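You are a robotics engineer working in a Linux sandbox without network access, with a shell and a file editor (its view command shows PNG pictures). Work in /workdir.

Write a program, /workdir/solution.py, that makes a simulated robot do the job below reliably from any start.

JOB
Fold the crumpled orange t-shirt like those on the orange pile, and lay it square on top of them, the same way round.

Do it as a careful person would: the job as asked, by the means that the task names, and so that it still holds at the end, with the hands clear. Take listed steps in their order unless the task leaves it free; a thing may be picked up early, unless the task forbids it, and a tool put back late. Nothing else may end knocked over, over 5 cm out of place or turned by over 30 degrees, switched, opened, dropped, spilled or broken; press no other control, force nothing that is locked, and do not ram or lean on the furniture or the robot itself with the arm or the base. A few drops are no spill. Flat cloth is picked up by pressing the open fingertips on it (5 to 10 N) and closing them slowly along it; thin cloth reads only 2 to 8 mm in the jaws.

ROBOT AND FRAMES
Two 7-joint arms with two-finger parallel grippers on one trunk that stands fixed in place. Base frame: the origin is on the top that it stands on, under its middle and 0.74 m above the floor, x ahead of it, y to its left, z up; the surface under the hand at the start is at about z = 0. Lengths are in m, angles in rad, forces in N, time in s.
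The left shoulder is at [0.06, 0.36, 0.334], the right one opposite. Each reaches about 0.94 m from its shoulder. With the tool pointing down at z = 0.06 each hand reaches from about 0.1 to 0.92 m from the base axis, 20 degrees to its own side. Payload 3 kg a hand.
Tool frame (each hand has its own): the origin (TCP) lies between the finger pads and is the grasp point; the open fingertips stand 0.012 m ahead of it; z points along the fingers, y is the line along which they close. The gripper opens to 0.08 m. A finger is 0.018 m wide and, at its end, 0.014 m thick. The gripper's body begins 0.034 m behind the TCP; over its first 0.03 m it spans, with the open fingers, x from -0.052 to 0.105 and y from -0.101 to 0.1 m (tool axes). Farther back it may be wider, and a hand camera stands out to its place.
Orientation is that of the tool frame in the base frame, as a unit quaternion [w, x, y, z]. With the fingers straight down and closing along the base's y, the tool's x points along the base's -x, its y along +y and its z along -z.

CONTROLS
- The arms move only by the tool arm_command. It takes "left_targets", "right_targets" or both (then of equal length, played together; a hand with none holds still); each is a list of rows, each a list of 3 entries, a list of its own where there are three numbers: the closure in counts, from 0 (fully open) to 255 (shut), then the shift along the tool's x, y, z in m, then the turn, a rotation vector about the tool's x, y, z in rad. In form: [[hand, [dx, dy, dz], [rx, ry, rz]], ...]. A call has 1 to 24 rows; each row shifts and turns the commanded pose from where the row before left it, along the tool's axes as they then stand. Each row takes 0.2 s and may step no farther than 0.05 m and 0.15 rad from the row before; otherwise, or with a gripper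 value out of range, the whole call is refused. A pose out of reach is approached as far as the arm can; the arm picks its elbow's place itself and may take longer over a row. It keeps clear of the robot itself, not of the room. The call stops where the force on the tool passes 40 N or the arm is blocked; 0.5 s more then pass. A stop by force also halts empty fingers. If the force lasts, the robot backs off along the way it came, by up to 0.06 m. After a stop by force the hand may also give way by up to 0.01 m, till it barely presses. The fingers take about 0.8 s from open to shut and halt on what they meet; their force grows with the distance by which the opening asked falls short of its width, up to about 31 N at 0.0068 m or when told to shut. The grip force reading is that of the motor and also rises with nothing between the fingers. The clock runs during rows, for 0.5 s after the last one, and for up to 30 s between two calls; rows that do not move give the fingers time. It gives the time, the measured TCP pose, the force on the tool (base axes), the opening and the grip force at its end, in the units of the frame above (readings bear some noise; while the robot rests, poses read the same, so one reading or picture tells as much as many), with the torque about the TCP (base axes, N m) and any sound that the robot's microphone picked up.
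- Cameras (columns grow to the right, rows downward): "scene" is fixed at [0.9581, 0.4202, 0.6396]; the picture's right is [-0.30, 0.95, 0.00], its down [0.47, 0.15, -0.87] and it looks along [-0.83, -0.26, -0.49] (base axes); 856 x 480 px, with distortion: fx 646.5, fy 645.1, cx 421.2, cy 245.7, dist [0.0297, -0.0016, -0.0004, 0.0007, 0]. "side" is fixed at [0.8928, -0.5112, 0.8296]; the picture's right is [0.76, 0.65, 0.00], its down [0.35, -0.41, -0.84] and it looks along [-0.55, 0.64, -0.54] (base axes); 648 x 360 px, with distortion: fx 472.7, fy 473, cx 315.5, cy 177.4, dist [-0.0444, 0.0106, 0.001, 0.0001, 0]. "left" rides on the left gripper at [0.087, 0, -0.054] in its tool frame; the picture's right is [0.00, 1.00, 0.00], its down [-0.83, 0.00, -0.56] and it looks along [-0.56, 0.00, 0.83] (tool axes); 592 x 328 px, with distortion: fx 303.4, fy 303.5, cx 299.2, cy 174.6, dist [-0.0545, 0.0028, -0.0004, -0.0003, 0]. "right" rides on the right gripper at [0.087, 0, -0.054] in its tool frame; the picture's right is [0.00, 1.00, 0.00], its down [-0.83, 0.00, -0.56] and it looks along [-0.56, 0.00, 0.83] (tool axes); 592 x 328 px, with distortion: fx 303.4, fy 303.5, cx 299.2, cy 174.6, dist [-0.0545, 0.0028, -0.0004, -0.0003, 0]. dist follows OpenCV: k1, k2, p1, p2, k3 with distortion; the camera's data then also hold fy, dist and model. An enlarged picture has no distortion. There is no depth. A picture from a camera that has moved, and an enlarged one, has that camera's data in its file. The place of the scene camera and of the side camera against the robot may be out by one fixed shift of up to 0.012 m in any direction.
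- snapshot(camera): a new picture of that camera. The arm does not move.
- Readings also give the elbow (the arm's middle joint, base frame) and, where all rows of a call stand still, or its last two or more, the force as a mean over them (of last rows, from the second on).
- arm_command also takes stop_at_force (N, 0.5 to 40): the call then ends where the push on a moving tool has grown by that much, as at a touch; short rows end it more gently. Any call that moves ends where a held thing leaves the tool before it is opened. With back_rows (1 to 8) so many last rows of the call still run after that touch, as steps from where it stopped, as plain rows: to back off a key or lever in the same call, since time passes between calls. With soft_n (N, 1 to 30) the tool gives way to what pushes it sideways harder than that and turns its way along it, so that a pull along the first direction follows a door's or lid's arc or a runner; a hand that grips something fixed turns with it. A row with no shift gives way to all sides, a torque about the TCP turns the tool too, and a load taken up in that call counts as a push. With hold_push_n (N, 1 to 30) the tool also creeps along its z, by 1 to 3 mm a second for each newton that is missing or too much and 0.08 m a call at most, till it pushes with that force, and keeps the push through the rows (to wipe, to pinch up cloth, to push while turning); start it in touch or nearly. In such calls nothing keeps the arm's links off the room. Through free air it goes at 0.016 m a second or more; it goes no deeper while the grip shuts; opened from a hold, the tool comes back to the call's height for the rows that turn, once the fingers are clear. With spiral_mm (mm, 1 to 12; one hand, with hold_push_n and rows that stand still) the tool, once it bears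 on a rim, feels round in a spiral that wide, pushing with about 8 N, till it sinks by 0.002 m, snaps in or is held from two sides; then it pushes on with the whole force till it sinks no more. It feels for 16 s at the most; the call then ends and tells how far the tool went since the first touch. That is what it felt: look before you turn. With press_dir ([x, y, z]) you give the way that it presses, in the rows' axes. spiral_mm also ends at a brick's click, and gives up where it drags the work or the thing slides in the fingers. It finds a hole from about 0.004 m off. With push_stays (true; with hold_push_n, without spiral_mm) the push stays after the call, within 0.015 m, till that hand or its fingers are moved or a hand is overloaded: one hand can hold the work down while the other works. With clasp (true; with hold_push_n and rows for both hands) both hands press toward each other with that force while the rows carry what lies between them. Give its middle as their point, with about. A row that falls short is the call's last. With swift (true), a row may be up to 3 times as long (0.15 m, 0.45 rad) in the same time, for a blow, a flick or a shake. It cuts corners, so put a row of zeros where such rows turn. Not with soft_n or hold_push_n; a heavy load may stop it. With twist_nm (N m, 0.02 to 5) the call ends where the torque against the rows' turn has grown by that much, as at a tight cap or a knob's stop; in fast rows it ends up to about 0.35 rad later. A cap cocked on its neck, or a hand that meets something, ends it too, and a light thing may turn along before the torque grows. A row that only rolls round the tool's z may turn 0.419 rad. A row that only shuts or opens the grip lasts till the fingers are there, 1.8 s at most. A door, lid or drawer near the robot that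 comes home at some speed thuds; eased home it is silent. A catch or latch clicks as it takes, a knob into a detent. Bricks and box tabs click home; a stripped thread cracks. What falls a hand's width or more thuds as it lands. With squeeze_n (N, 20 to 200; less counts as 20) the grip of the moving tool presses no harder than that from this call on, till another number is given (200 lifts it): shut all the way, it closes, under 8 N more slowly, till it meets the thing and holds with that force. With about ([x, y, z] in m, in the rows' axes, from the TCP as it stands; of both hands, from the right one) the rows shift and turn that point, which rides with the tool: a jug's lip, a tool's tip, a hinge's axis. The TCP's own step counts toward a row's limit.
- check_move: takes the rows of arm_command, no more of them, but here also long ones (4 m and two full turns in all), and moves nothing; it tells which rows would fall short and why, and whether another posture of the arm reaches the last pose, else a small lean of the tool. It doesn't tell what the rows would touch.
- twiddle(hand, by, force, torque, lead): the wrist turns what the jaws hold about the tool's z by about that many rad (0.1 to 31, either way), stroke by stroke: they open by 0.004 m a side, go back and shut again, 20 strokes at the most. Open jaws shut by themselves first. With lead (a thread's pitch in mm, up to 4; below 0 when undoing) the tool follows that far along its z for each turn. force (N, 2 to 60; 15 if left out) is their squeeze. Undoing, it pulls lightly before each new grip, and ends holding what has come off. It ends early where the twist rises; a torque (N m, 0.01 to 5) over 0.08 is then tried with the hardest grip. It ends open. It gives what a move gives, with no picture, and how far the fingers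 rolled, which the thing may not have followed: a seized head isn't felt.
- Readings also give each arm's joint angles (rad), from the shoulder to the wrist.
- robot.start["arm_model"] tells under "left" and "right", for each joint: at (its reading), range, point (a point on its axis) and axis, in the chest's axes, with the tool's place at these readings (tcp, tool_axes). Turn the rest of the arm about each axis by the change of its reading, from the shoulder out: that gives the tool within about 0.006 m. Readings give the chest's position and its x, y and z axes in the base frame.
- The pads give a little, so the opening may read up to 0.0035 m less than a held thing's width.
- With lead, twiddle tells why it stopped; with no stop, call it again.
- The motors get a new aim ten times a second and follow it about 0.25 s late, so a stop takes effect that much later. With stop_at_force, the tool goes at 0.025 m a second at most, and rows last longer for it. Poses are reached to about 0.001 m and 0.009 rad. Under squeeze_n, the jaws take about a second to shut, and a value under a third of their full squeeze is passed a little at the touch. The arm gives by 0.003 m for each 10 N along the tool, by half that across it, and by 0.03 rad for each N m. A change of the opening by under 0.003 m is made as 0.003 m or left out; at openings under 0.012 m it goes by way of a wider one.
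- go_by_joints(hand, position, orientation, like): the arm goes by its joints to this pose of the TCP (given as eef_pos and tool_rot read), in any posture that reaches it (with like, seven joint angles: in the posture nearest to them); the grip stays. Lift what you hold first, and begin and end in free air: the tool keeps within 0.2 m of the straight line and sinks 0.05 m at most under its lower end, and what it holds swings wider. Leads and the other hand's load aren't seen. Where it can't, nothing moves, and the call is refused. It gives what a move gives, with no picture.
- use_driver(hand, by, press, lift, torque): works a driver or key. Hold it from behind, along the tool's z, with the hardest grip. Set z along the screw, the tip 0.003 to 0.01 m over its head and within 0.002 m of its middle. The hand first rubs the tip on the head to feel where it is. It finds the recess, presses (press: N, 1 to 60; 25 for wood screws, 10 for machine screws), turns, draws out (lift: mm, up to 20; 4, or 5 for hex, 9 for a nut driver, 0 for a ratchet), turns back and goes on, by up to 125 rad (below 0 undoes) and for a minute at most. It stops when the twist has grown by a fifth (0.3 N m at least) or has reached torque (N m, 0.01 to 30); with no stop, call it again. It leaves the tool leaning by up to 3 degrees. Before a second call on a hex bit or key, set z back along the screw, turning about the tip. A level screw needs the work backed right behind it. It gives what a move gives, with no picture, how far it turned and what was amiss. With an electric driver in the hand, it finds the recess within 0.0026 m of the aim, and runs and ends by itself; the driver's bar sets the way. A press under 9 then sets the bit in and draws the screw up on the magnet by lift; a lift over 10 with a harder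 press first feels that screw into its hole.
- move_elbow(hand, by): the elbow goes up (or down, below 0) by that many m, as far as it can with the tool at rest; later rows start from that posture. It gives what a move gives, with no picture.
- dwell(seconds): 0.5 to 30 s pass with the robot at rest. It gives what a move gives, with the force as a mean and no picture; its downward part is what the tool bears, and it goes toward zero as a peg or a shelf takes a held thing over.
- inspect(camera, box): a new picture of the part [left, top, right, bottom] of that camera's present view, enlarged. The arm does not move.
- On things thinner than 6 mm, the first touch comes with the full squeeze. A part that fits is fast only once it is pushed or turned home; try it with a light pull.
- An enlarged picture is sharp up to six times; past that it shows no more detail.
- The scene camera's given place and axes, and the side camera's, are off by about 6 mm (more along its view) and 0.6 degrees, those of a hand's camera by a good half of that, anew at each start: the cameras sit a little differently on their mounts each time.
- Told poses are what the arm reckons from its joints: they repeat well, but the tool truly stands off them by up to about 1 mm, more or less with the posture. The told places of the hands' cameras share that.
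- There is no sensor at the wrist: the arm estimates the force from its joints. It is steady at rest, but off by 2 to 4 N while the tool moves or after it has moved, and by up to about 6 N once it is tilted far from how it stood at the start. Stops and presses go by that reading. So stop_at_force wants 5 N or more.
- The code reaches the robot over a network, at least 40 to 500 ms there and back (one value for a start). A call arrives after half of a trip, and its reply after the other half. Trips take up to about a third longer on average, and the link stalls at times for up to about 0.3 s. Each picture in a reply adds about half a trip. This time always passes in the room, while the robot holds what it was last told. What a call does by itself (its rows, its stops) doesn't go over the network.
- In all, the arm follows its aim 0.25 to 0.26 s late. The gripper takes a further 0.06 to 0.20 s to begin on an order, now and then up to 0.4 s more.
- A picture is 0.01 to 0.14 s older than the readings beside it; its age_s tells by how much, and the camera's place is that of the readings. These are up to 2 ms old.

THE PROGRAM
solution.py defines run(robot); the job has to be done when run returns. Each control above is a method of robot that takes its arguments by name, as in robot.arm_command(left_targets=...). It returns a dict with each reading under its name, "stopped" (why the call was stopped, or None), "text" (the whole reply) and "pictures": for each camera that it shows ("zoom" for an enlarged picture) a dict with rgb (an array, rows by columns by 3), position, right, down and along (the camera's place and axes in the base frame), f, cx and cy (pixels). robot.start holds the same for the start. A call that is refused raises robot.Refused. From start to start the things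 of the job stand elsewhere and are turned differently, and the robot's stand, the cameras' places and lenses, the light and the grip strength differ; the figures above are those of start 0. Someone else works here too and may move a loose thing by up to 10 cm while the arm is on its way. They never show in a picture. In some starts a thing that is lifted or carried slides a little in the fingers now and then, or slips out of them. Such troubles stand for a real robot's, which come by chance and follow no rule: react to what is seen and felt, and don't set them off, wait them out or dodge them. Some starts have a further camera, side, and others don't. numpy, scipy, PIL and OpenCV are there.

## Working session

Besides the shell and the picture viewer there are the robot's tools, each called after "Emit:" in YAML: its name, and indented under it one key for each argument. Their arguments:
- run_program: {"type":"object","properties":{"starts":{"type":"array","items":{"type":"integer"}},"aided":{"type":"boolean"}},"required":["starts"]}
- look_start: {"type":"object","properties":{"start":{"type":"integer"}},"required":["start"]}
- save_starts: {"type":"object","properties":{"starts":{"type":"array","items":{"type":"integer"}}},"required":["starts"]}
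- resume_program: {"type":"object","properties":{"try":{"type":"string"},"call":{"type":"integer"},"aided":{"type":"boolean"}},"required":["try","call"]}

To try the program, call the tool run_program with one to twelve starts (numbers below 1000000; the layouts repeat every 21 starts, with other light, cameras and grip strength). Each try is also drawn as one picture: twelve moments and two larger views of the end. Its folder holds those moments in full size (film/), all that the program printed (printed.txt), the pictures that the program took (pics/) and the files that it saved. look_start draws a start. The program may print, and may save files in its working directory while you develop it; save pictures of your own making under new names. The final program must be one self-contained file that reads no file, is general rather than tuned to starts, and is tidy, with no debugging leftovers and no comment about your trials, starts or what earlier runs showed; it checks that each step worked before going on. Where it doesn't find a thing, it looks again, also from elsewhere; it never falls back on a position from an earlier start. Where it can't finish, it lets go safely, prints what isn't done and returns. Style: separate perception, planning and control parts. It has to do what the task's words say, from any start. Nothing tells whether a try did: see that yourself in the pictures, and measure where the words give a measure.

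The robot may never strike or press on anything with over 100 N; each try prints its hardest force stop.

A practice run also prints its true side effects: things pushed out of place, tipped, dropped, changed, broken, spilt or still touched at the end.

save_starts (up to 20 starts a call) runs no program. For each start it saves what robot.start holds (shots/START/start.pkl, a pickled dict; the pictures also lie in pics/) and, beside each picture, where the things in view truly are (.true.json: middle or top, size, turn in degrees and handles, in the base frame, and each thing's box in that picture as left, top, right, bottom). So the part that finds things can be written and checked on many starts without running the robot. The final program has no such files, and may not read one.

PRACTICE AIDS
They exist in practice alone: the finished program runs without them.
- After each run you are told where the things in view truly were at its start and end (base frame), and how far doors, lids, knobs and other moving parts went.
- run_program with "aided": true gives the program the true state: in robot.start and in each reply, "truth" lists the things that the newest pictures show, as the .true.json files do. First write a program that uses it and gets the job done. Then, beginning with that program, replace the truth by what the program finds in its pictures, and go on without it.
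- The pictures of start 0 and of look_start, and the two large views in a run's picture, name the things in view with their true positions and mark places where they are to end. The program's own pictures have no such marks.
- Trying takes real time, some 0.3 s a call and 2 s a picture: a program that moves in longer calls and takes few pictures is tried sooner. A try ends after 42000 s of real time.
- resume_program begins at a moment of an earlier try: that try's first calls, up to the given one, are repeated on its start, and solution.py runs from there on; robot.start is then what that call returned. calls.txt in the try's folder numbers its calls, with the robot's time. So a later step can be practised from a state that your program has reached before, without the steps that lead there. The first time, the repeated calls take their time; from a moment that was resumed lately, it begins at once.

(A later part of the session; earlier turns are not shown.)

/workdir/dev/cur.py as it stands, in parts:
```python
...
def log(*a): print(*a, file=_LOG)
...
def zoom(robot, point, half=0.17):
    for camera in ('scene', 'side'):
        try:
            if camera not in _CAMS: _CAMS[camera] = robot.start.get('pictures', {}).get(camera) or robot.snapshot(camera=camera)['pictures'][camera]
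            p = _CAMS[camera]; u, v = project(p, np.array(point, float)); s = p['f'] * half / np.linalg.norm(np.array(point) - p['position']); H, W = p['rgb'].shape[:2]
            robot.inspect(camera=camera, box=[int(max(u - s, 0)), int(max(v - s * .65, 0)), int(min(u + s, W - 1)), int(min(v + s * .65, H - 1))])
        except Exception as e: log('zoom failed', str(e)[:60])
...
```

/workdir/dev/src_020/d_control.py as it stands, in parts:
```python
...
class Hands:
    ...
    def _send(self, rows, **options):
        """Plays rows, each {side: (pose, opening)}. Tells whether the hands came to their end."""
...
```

```bash
cd /workdir; cat > dev/lv.sh <<'EOF'
#!/bin/bash
grep -v -E "^        |_send.* ok |fit ok|pile \[|>> survey|>> trail|survey area" $1/log.txt | sed -E 's/ cpu [0-9.]+//' | cut -c1-${2:-250}
EOF
chmod +x dev/lv.sh; for s in 22 24 21; do echo "=== $s"; dev/lv.sh runs/020_start$s; done; python3 dev/pk.py runs/020_start22 runs/020_start24
```

```text
=== 22
>> untangle t=1.9
   trail length 0.447 tail [0.389, -0.17]
   trail length 0.416 tail [0.399, -0.201]
   trail length 0.479 tail [0.448, -0.139]
   spread {'left': [0.448, -0.139]} 0.55 [[0.26, 0.0], [0.61, 0.0]]
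   _send 4 rows t=72.6 real=1963 SHORT stopped in row 4 (right hand): the force on the tool changed by as much as was asked; the  {'stop_at_force': 5}
   stretch short by 0.034
   __init__ area 0.58 open 0 misfit 2.1 uneven 6 left 1 teal 0.0000 lie [0.5, 0.1, 4.05, 2.23, 0.12, 0.04, -0.01, -0.06] [('h', 1, [0.342, -0.048], 19.0), ('h', -1, [0.604, 0.252], 0.1), ('s', 1, [0.612, -0.322], 0.0), ('s', -1, [0.322, 0.1], 0.6)]
>> lay_again t=79.2
   spread {'left': [0.34, 0.087], 'right': [0.612, -0.3]} 0.47 [[0.27, 0.0], [0.66, 0.0]]
   stretch short by 0.000
   __init__ area 0.67 open 0 misfit 3.3 uneven 1 left -1 teal 0.0000 lie [0.33, 0.02, 4.69, 1.59, 0.32, 0.04, 0.01, 0.05] [('h', 1, [0.344, -0.142], 2.3), ('h', -1, [0.352, 0.2], 1.0), ('s', 1, [0.654, -0.254], 0.2), ('s', -1, [0.666, 0.26], 0.2)]
>> lay_again t=109.3
   spread {'left': [0.357, 0.178], 'right': [0.358, -0.125]} 0.312 [[0.19, 0.0], [0.69, 0.0]]
   stretch short by 0.000
   __init__ area 0.72 open 1 misfit 7.5 uneven 36 left -1 teal 0.0000 lie [0.73, -0.01, 1.58, 0.0, 1.0, 0.03, 0.0, 0.0] [('h', 1, [0.706, 0.162], 1.3), ('h', -1, [0.702, -0.162], 3.4), ('s', 1, [0.46, 0.188], 10.1), ('s', -1, [0.42, -0.184], 15.8)]
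>> lay_again t=135.4
   spread {'left': [0.69, 0.147], 'right': [0.683, -0.151]} 0.312 [[0.42, 0.24], [0.42, -0.26]]
   stretch short by 0.000
   __init__ area 0.83 open 1 misfit 1.2 uneven 14 left 1 teal 0.0035 lie [0.43, -0.33, 6.28, 0.0, 1.0, 0.03, 0.0, 0.0] [('h', 1, [0.578, -0.296], 6.8), ('h', -1, [0.258, -0.31], 1.7), ('s', 1, [0.634, 0.022], 11.4), ('s', -1, [0.256, -0.024], 11.4)]
>> lay_again t=164.1
   spread {'left': [0.562, -0.281], 'right': [0.273, -0.293]} 0.312 [[0.19, 0.0], [0.69, 0.0]]
   stretch short by 0.000
   __init__ area 0.81 open 1 misfit 1.5 uneven 9 left 1 teal 0.0035 lie [0.73, 0.01, 1.54, 0.0, 1.0, 0.03, 0.0, 0.0] [('h', 1, [0.702, 0.174], 1.8), ('h', -1, [0.706, -0.162], 0.7), ('s', 1, [0.4, 0.214], 14.0), ('s', -1, [0.426, -0.16], 12.3)]
>> tuck_sides t=202.2
>> tuck t=202.2
   tuck middle [0.265, 0.018] up [-0.999, 0.038]
>> tuck t=229.4
   tuck middle [0.262, -0.006] up [-0.999, 0.038]
   tuck_sides strip [0.501, 0.003] 178.9 [0.455, 0.192] out 0.011 widths [[97, 103], [99, 101], [93, 92], [95, 86], [91, 80]]
>> place t=253.8
   onto_pile {'left': [0.503, 0.075], 'right': [0.5, -0.069]} [0.0, 0.0]
   TOP edges out (near, right, far, left) [0.006, 0.01, 0.01, 0.012] print [0.005, 0.012] 0.003552
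   check None
=== 24
>> untangle t=2.4
   trail length 0.497 tail [0.367, -0.138]
   trail length 0.499 tail [0.466, -0.134]
   spread {'left': [0.466, -0.134]} 0.55 [[0.26, -0.05], [0.61, -0.05]]
   stretch short by 0.000
   __init__ area 0.63 open 0 misfit 1.9 uneven 5 left -1 teal 0.0020 lie [0.51, -0.2, 5.44, 0.88, 0.12, 0.02, 0.01, 0.02] [('h', 1, [0.62, -0.336], 0.1), ('h', -1, [0.318, -0.048], 21.4), ('s', 1, [0.308, -0.188], 0.8), ('s', -1, [0.602, 0.242], 0.1)
>> lay_again t=69.5
   spread {'left': [0.597, 0.221], 'right': [0.325, -0.174]} 0.47 [[0.27, -0.02], [0.66, -0.02]]
   stretch short by 0.000
   __init__ area 0.70 open 0 misfit 4.2 uneven -0 left -1 teal 0.0000 lie [0.32, -0.02, 4.69, 1.59, 0.33, 0.03, -0.0, -0.0] [('h', 1, [0.32, -0.196], 1.4), ('h', -1, [0.322, 0.134], 2.4), ('s', 1, [0.66, -0.272], 0.4), ('s', -1, [0.68, 0.232], 0.5)]
>> lay_again t=94.5
   spread {'left': [0.341, 0.124], 'right': [0.333, -0.178]} 0.312 [[0.19, 0.0], [0.69, 0.0]]
   stretch short by 0.000
   __init__ area 0.79 open 1 misfit 1.8 uneven 13 left 1 teal 0.0035 lie [0.73, 0.02, 1.59, 0.0, 1.0, 0.03, 0.0, 0.0] [('h', 1, [0.696, 0.18], 1.0), ('h', -1, [0.714, -0.132], 1.6), ('s', 1, [0.414, 0.22], 5.8), ('s', -1, [0.434, -0.158], 17.9)]
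>> tuck_sides t=123.5
>> tuck t=123.5
   tuck middle [0.262, 0.007] up [-1.0, -0.019]
>> tuck t=147.7
   tuck middle [0.26, -0.021] up [-1.0, -0.019]
   tuck_sides strip [0.492, 0.006] -178.2 [0.449, 0.193] out 0.019 widths [[100, 112], [101, 100], [96, 95], [89, 90], [87, 88]]
>> place t=171.1
   onto_pile {'left': [0.493, 0.078], 'right': [0.498, -0.066]} [0.0, 0.0]
   TOP edges out (near, right, far, left) [-0.0, 0.016, 0.007, 0.012] print [-0.001, 0.02] 0.0038199999999999996
   check None
=== 21
>> untangle t=3.8
   trail length 0.505 tail [0.381, -0.114]
   trail length 0.541 tail [0.534, -0.093]
   spread {'left': [0.534, -0.093]} 0.55 [[0.26, 0.0], [0.61, 0.0]]
   stretch short by 0.000
   __init__ area 0.64 open 0 misfit 1.9 uneven 6 left -1 teal 0.0016 lie [0.5, -0.15, 5.44, 0.9, 0.12, 0.01, 0.01, 0.06] [('h', 1, [0.616, -0.29], 0.1), ('h', -1, [0.312, 0.0], 20.2), ('s', 1, [0.298, -0.134], 0.9), ('s', -1, [0.6, 0.288], 0.1)]
>> lay_again t=72.8
   spread {'left': [0.598, 0.266], 'right': [0.316, -0.121]} 0.47 [[0.26, 0.0], [0.66, 0.0]]
   stretch short by 0.000
   __init__ area 0.70 open 0 misfit 5.2 uneven 3 left -1 teal 0.0000 lie [0.32, -0.0, 4.67, 1.61, 0.34, 0.03, -0.0, -0.01] [('h', 1, [0.306, -0.174], 0.0), ('h', -1, [0.33, 0.162], 0.6), ('s', 1, [0.668, -0.26], 0.6), ('s', -1, [0.67, 0.242], 0.2)]
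>> lay_again t=94.2
   spread {'left': [0.345, 0.145], 'right': [0.321, -0.158]} 0.312 [[0.16, 0.0], [0.66, 0.0]]
   stretch short by 0.000
   __init__ area 0.82 open 1 misfit 1.3 uneven 12 left 1 teal 0.0036 lie [0.7, 0.0, 1.57, 0.0, 1.0, 0.03, 0.0, 0.0] [('h', 1, [0.668, 0.18], 1.0), ('h', -1, [0.66, -0.16], 2.8), ('s', 1, [0.33, 0.256], 0.9), ('s', -1, [0.384, -0.156], 18.0)]
>> tuck_sides t=122.2
>> tuck t=122.2
   tuck middle [0.235, -0.013] up [-1.0, -0.031]
>> tuck t=144.8
   tuck middle [0.235, -0.02] up [-1.0, -0.031]
   __init__ area 0.54 open 0 misfit 5.2 uneven 24 left -1 teal 0.0032 lie [0.52, -0.11, -0.04, 1.7, 0.21, 0.03, -0.09, 0.13] [('h', 1, [0.656, -0.13], 1.6), ('h', -1, [0.34, -0.098], 33.5), ('s', 1, [0.71, 0.034], 33.4), ('s', -1, [0.236, -0.044], 5.
>> lay_again t=170.1
>> untangle t=170.1
   trail length 0.389 tail [0.373, -0.232]
   trail length 0.478 tail [0.516, -0.151]
   spread {'left': [0.516, -0.151]} 0.55 [[0.26, 0.0], [0.61, 0.0]]
   stretch short by 0.000
   __init__ area 0.65 open 0 misfit 1.9 uneven 12 left -1 teal 0.0033 lie [0.52, -0.15, 5.38, 0.9, 0.11, 0.02, 0.0, -0.01] [('h', 1, [0.626, -0.284], 0.3), ('h', -1, [0.328, 0.008], 22.3), ('s', 1, [0.314, -0.146], 0.9), ('s', -1, [0.632, 0.274], 0.6
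>> lay_again t=246.1
   spread {'left': [0.621, 0.255], 'right': [0.331, -0.132]} 0.47 [[0.26, 0.0], [0.66, 0.0]]
   stretch short by 0.000
   __init__ area 0.65 open 0 misfit 3.4 uneven -1 left -1 teal 0.0000 lie [0.34, -0.01, 4.72, 1.56, 0.31, 0.05, -0.01, -0.01] [('h', 1, [0.35, -0.188], 0.4), ('h', -1, [0.342, 0.148], 3.3), ('s', 1, [0.664, -0.258], 0.3), ('s', -1, [0.66, 0.254], 0.2
>> lay_again t=270.6
   spread {'left': [0.358, 0.133], 'right': [0.361, -0.169]} 0.312 [[0.16, 0.0], [0.66, 0.0]]
   stretch short by 0.000
020_start22 pile [0.372 0.473] [0.228 0.206] left [112, 110, 106, 102, 98] right [103, 109, 101, 91, 91] near [108, 112, 106, 114, 112] far [123, 123, 121, 119, 113]
020_start24 pile [0.374 0.381] [0.23  0.208] left [110, 115, 111, 108, 105] right [117, 108, 105, 95, 94] near [110, 112, 105, 110, 109] far [117, 119, 120, 119, 116]
```

View /workdir/pics/o.png

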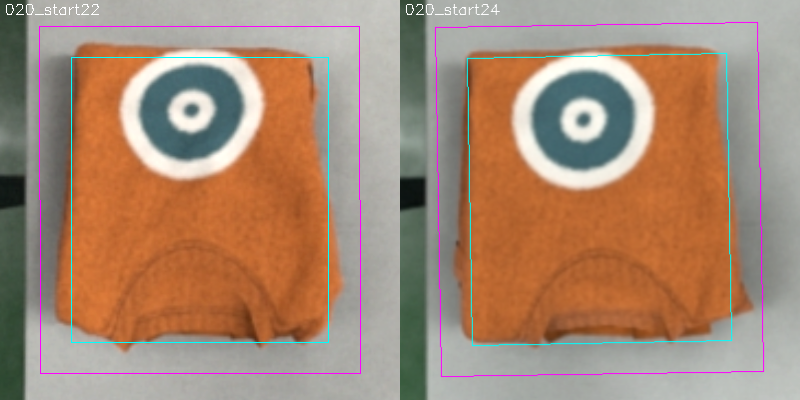

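```bash
cd /workdir; for s in 23 41 32; do echo "=== $s"; dev/lv.sh runs/020_start$s 290; done; cat dev/ov.py
```

```text
=== 23
>> untangle t=3.6
   trail length 0.427 tail [0.398, -0.15]
   trail length 0.342 tail [0.519, -0.269]
   trail length 0.440 tail [0.494, -0.147]
   trail length 0.430 tail [0.391, -0.147]
   spread {'left': [0.391, -0.147]} 0.55 [[0.26, 0.0], [0.61, 0.0]]
   _send 4 rows t=84.0 real=2228 SHORT stopped in row 4 (right hand): the force on the tool changed by as much as was asked; the  {'stop_at_force': 5}
   stretch short by 0.098
>> untangle t=94.0
   trail length 0.339 tail [0.41, -0.236]
   trail length 0.462 tail [0.368, -0.118]
   spread {'left': [0.368, -0.118]} 0.55 [[0.26, 0.0], [0.61, 0.0]]
   _send 4 rows t=140.9 real=3415 SHORT stopped in row 4 (right hand): the force on the tool changed by as much as was asked; the  {'stop_at_force': 5}
   stretch short by 0.031
>> untangle t=147.4
   trail length 0.490 tail [0.475, -0.089]
   trail length 0.453 tail [0.369, -0.128]
   trail length 0.412 tail [0.473, -0.17]
   trail length 0.396 tail [0.467, -0.186]
   trail length 0.445 tail [0.455, -0.131]
   spread {'left': [0.455, -0.131]} 0.55 [[0.26, 0.0], [0.61, 0.0]]
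   _send 4 rows t=245.8 real=5406 SHORT stopped in row 4 (left hand): the force on the tool changed by as much as was asked; the c {'stop_at_force': 5}
   stretch short by 0.063
=== 41
>> untangle t=4.5
   trail length 0.449 tail [0.388, -0.169]
   trail length 0.372 tail [0.41, -0.245]
   trail length 0.286 tail [0.383, -0.338]
   trail length 0.415 tail [0.348, -0.213]
   trail length 0.393 tail [0.344, -0.237]
   spread {'left': [0.344, -0.237]} 0.55 [[0.26, 0.0], [0.61, 0.0]]
   _send 5 rows t=117.9 real=3046 SHORT stopped in row 4 (left hand): the force on the tool changed by as much as was asked; the c {'stop_at_force': 5}
   stretch short by 0.109
   __init__ area 0.48 open 0 misfit 3.5 uneven 6 left 1 teal 0.0000 lie [0.44, -0.11, 5.12, 1.18, 0.2, 0.07, 0.05, -0.12] [('h', 1, [0.498, -0.284], 33.2), ('h', -1, [0.356, 0.032], 0.4), ('s', 1, [0.498, -0.284], 25.1), ('s', -1, [0.618, 0.212], 0.3)]
>> lay_again t=127.7
>> untangle t=127.7
   trail length 0.463 tail [0.322, -0.17]
   trail length 0.548 tail [0.452, -0.071]
   spread {'left': [0.452, -0.071]} 0.55 [[0.26, 0.0], [0.61, 0.0]]
   stretch short by 0.000
   __init__ area 0.65 open 0 misfit 2.5 uneven 5 left 1 teal 0.0000 lie [0.5, 0.15, 3.97, 2.31, 0.11, 0.01, 0.0, 0.06] [('h', 1, [0.306, 0.0], 22.2), ('h', -1, [0.61, 0.28], 0.0), ('s', 1, [0.62, -0.292], 1.8), ('s', -1, [0.286, 0.126], 0.8)]
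>> lay_again t=195.3
   spread {'left': [0.304, 0.114], 'right': [0.609, -0.273]} 0.47 [[0.21, 0.0], [0.61, 0.0]]
   stretch short by 0.000
   __init__ area 0.72 open 0 misfit 4.5 uneven -2 left -1 teal 0.0000 lie [0.26, 0.01, 4.72, 1.58, 0.34, 0.03, 0.01, 0.01] [('h', 1, [0.262, -0.164], 1.1), ('h', -1, [0.26, 0.184], 0.3), ('s', 1, [0.61, -0.258], 0.2), ('s', -1, [0.608, 0.256], 0.2)]
>> lay_again t=219.7
   spread {'left': [0.272, 0.166], 'right': [0.275, -0.146]} 0.312 [[0.11, 0.0], [0.61, 0.0]]
   _send 5 rows t=231.0 real=4836 SHORT stopped in row 5 (left hand): the force on the tool passed its limit at 49 N (the readings {'hold_push_n': 7}
   stretch short by 0.000
   __init__ area 0.75 open 1 misfit 2.8 uneven 18 left 1 teal 0.0034 lie [0.65, 0.0, 1.58, 0.0, 1.0, 0.03, 0.0, 0.0] [('h', 1, [0.606, 0.176], 1.4), ('h', -1, [0.612, -0.168], 1.2), ('s', 1, [0.316, 0.198], 4.5), ('s', -1, [0.348, -0.158], 19.4)]
>> tuck_sides t=245.8
>> tuck t=245.8
   tuck middle [0.188, -0.014] up [-0.999, -0.051]
>> tuck t=266.0
   tuck middle [0.189, -0.039] up [-0.999, -0.051]
=== 32
>> untangle t=1.9
   trail length 0.356 tail [0.461, -0.329]
   trail length 0.544 tail [0.439, -0.137]
   spread {'left': [0.439, -0.137]} 0.55 [[0.26, -0.09], [0.61, -0.09]]
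   stretch short by 0.000
   __init__ area 0.66 open 0 misfit 2.7 uneven 9 left 1 teal 0.0000 lie [0.51, 0.08, 3.99, 2.31, 0.1, 0.02, 0.01, 0.02] [('h', 1, [0.406, 0.018], 33.6), ('h', -1, [0.608, 0.19], 0.0), ('s', 1, [0.628, -0.372], 1.0), ('s', -1, [0.28, 0.024], 0.7)]
>> lay_again t=78.1
   spread {'left': [0.297, 0.011], 'right': [0.617, -0.353]} 0.47 [[0.26, -0.06], [0.65, -0.06]]
   stretch short by 0.000
   __init__ area 0.70 open 0 misfit 2.5 uneven -0 left -1 teal 0.0000 lie [0.31, -0.06, 4.7, 1.56, 0.33, 0.03, 0.0, 0.06] [('h', 1, [0.306, -0.22], 2.1), ('h', -1, [0.326, 0.112], 0.7), ('s', 1, [0.622, -0.332], 0.2), ('s', -1, [0.654, 0.192], 0.1)]
>> lay_again t=108.5
   spread {'left': [0.339, 0.094], 'right': [0.325, -0.209]} 0.312 [[0.15, -0.04], [0.65, -0.04]]
   stretch short by 0.000
   __init__ area 0.76 open 1 misfit 4.8 uneven 37 left -1 teal 0.0000 lie [0.68, -0.03, 1.55, 0.0, 1.0, 0.03, 0.0, 0.0] [('h', 1, [0.662, 0.132], 0.6), ('h', -1, [0.654, -0.142], 3.7), ('s', 1, [0.346, 0.15], 14.7), ('s', -1, [0.28, -0.232], 4.8)]
>> lay_again t=137.0
   spread {'left': [0.65, 0.114], 'right': [0.635, -0.131]} 0.312 [[0.42, 0.17], [0.42, -0.33]]
   _send 10 rows t=160.8 real=3278 SHORT None {}
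   _send 12 rows t=163.4 real=3345 SHORT None {}
   _send 10 rows t=164.6 real=3373 SHORT None {}
   _send 9 rows t=165.9 real=3405 SHORT None {}
>> untangle t=175.0
   trail length 0.491 tail [0.45, -0.189]
   trail length 0.538 tail [0.475, -0.147]
   spread {'left': [0.475, -0.147]} 0.55 [[0.26, -0.09], [0.61, -0.09]]
   _send 3 rows t=228.8 real=4531 SHORT stopped in row 3 (right hand): the force on the tool changed by as much as was asked; the  {'stop_at_force': 5}
   stretch short by 0.031
   __init__ area 0.65 open 0 misfit 4.0 uneven 5 left 1 teal 0.0000 lie [0.5, -0.23, 5.26, 0.98, 0.11, 0.03, 0.03, 0.18] [('h', 1, [0.624, -0.38], 1.0), ('h', -1, [0.32, -0.054], 22.2), ('s', 1, [0.294, -0.224], 1.0), ('s', -1, [0.644, 0.148], 0.3)]
>> lay_again t=242.5
   spread {'left': [0.632, 0.13], 'right': [0.31, -0.209]} 0.47 [[0.26, -0.06], [0.65, -0.06]]
   stretch short by 0.000
   __init__ area 0.70 open 0 misfit 4.1 uneven 2 left -1 teal 0.0000 lie [0.32, -0.07, 4.7, 1.57, 0.33, 0.03, -0.0, -0.0] [('h', 1, [0.304, -0.224], 0.5), ('h', -1, [0.316, 0.094], 0.8), ('s', 1, [0.654, -0.322], 0.2), ('s', -1, [0.654, 0.192], 0.1)]
>> lay_again t=273.9
   spread {'left': [0.33, 0.077], 'right': [0.322, -0.212]} 0.312 [[0.15, -0.04], [0.65, -0.04]]
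   stretch short by 0.000
import sys; sys.path.insert(0,'/workdir/dev')
from tp import *
def ov(pics,box,res=0.0015,label=''):
    A,B=geo.ortho(pics[0],*box,res=res,z=.008),geo.ortho(pics[1],*box,res=res,z=.008); w=int((box[3]-0.0)/res); im=np.ascontiguousarray(np.hstack([A[:,:w],B[:,w:]]))
    im=np.clip(im*1.25,0,255).astype(np.uint8)
    for x in np.arange(.1,.8,.1):
        for y in np.arange(-.4,.8,.1): cv2.circle(im,(int((box[3]-y)/res),int((box[1]-x)/res)),1,(0,255,255),-1)
    cv2.putText(im,label,(4,14),0,0.5,(255,255,255),1); return im
if __name__=='__main__':
    ims=[]; box=eval(sys.argv[2])
    for a in sys.argv[3:]:
        d,_,sel=a.partition(':'); L=list(looks(d))
        for n,p in eval('L[%s]'%sel.replace('_',':')) if sel else L: ims.append(ov(p,box,label=f'{d.split("start")[-1][-3:]}/{n}'))
    sheet(ims,sys.argv[1],n=min(4,len(ims)) if len(ims)!=6 else 3)
```

```bash
cd /workdir; python3 dev/ov.py pics/o.png "(.14,.76,-.38,.32)" runs/020_start21 runs/020_start41
```

```text
(no output)
```

View /workdir/pics/o.png

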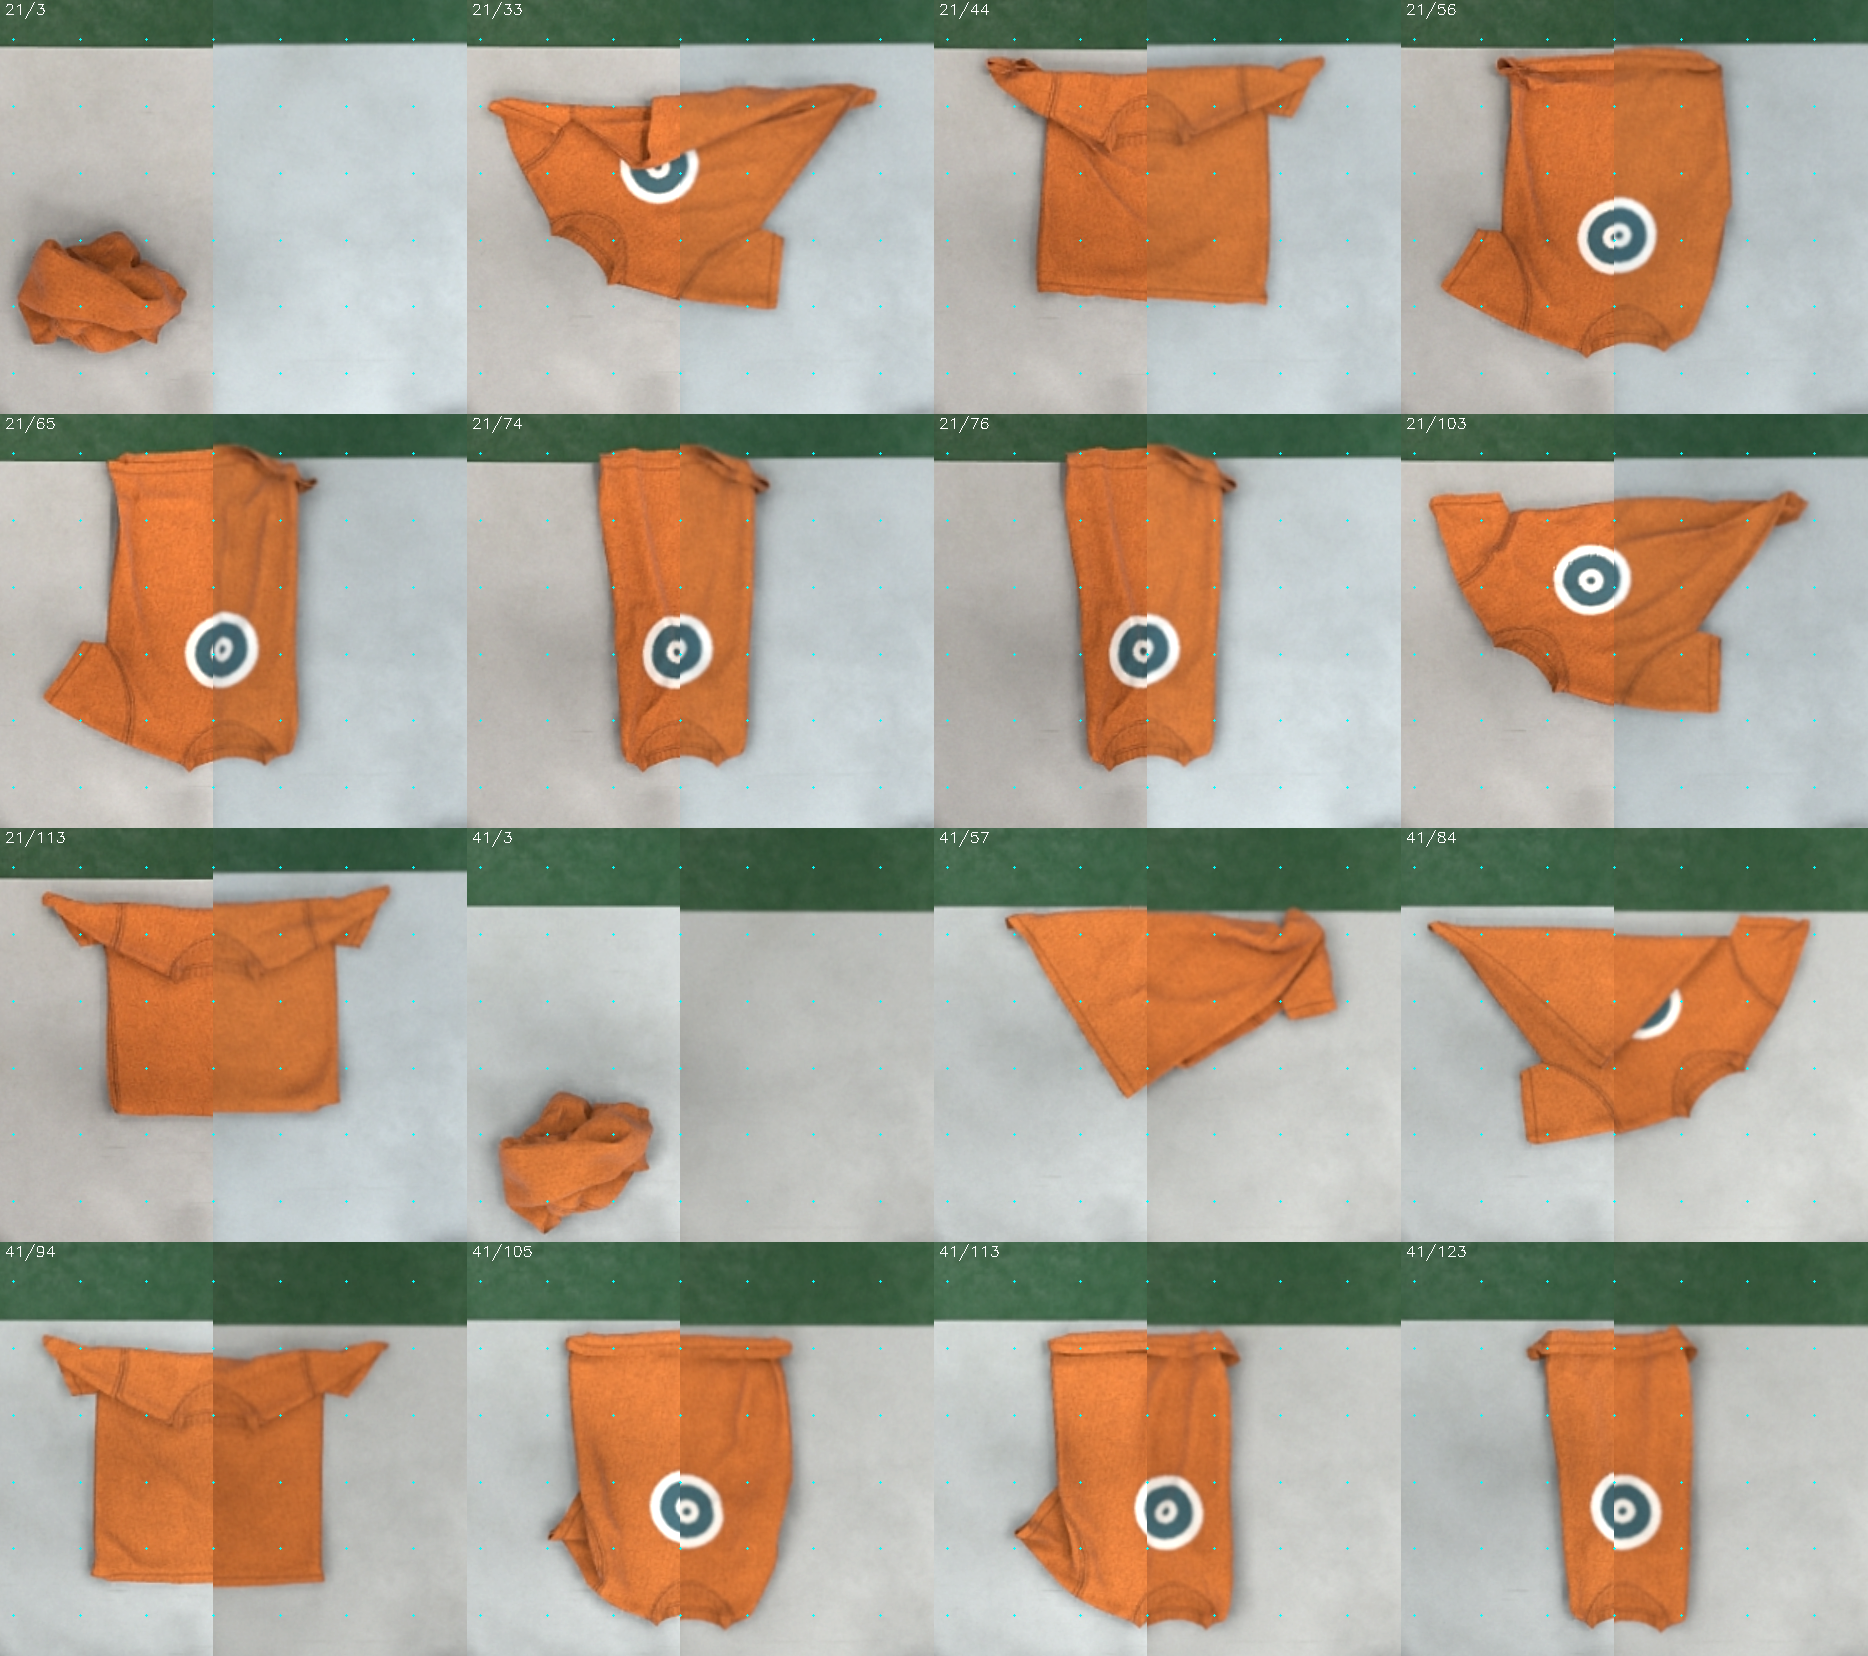

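```bash
cd /workdir; python3 dev/ov.py pics/o.png "(.14,.76,-.38,.32)" runs/020_start22:1_ runs/020_start24:1_; ls runs/020_start22/pics | tail -5; ls runs/020_start24/pics | tail -4; python3 - <<'EOF'
import cv2,glob,numpy as np
ims=[]
for s in (22,24):
    for f in sorted(glob.glob(f'runs/020_start{s}/pics/*zoom.png')): ims.append(cv2.resize(cv2.imread(f),(760,494)))
while len(ims)%2: ims.append(ims[0]*0)
cv2.imwrite('pics/z.png',np.vstack([np.hstack(ims[i:i+2]) for i in range(0,len(ims),2)]))
EOF
for s in 22 24 21 41; do grep -E "^>> tuck|^>> place|own_corners" runs/020_start$s/log.txt | grep -B1 -E "^>> (tuck t|place)" | cut -c1-210; grep own_corners runs/020_start$s/log.txt | tail -1 | cut -c1-210; echo; done
```

```text
113_left.png
114_zoom.json
114_zoom.png
115_zoom.json
115_zoom.png
093_zoom.json
093_zoom.png
094_zoom.json
094_zoom.png
>> tuck_sides t=202.2
>> tuck t=202.2
--
        [{'top_z': 0.033, 'own_corners': [[0.683, -0.078, 0.003], [0.702, 0.146, 0.002], [0.399, 0.143, 0.001], [0.398, 0.029, 0.001]], 'neck': [0.27, -0.003, 0.002]}] cpu 0.1
>> tuck t=229.4
--
        [{'top_z': 0.028, 'own_corners': [[0.697, -0.039, 0.003], [0.708, 0.043, 0.013], [0.373, -0.061, 0.007], [0.403, 0.062, 0.001]], 'neck': [0.274, 0.019, 0.002]}] cpu 0.0
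>> place t=253.8
        [{'top_z': 0.079, 'own_corners': [[0.261, 0.402, 0.066], [0.267, 0.552, 0.055], [0.337, 0.429, 0.059], [0.341, 0.496, 0.046]], 'neck': [0.267, 0.484, 0.053]}] cpu 0.1

>> tuck_sides t=123.5
>> tuck t=123.5
--
        [{'top_z': 0.031, 'own_corners': [[0.681, -0.125, 0.006], [0.681, 0.172, 0.028], [0.396, 0.22, 0.002], [0.434, -0.015, 0.014]], 'neck': [0.27, -0.022, 0.002]}] cpu 0.1
>> tuck t=147.7
--
        [{'top_z': 0.034, 'own_corners': [[0.686, -0.108, 0.006], [0.684, 0.071, 0.001], [0.348, -0.045, 0.011], [0.435, 0.022, 0.009]], 'neck': [0.271, -0.003, 0.002]}] cpu 0.0
>> place t=171.1
        [{'top_z': 0.08, 'own_corners': [[0.287, 0.258, 0.041], [0.284, 0.467, 0.057], [0.318, 0.334, 0.057], [0.345, 0.388, 0.054]], 'neck': [0.27, 0.381, 0.049]}] cpu 0.1

>> tuck_sides t=122.2
>> tuck t=122.2
--
        [{'top_z': 0.032, 'own_corners': [[0.649, -0.155, 0.016], [0.69, 0.162, 0.007], [0.326, 0.25, 0.007], [0.338, -0.008, 0.005]], 'neck': [0.241, -0.02, 0.006]}] cpu 0.0
>> tuck t=144.8
        [{'top_z': 0.036, 'own_corners': [[0.66, -0.154, 0.007], [0.649, 0.156, 0.005], [0.393, 0.16, 0.003], [0.437, -0.149, 0.001]], 'neck': [0.28, -0.007, 0.002]}] cpu 0.0

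>> tuck_sides t=245.8
>> tuck t=245.8
--
        [{'top_z': 0.037, 'own_corners': [[0.58, -0.109, 0.002], [0.589, 0.146, 0.011], [0.314, 0.201, 0.01], [0.333, -0.015, 0.012]], 'neck': [0.197, -0.038, 0.002]}] cpu 0.0
>> tuck t=266.0
        [{'top_z': 0.04, 'own_corners': [[0.581, -0.099, 0.002], [0.581, 0.129, 0.007], [0.294, -0.073, 0.007], [0.318, 0.029, 0.006]], 'neck': [0.195, -0.018, 0.002]}] cpu 0.0
```

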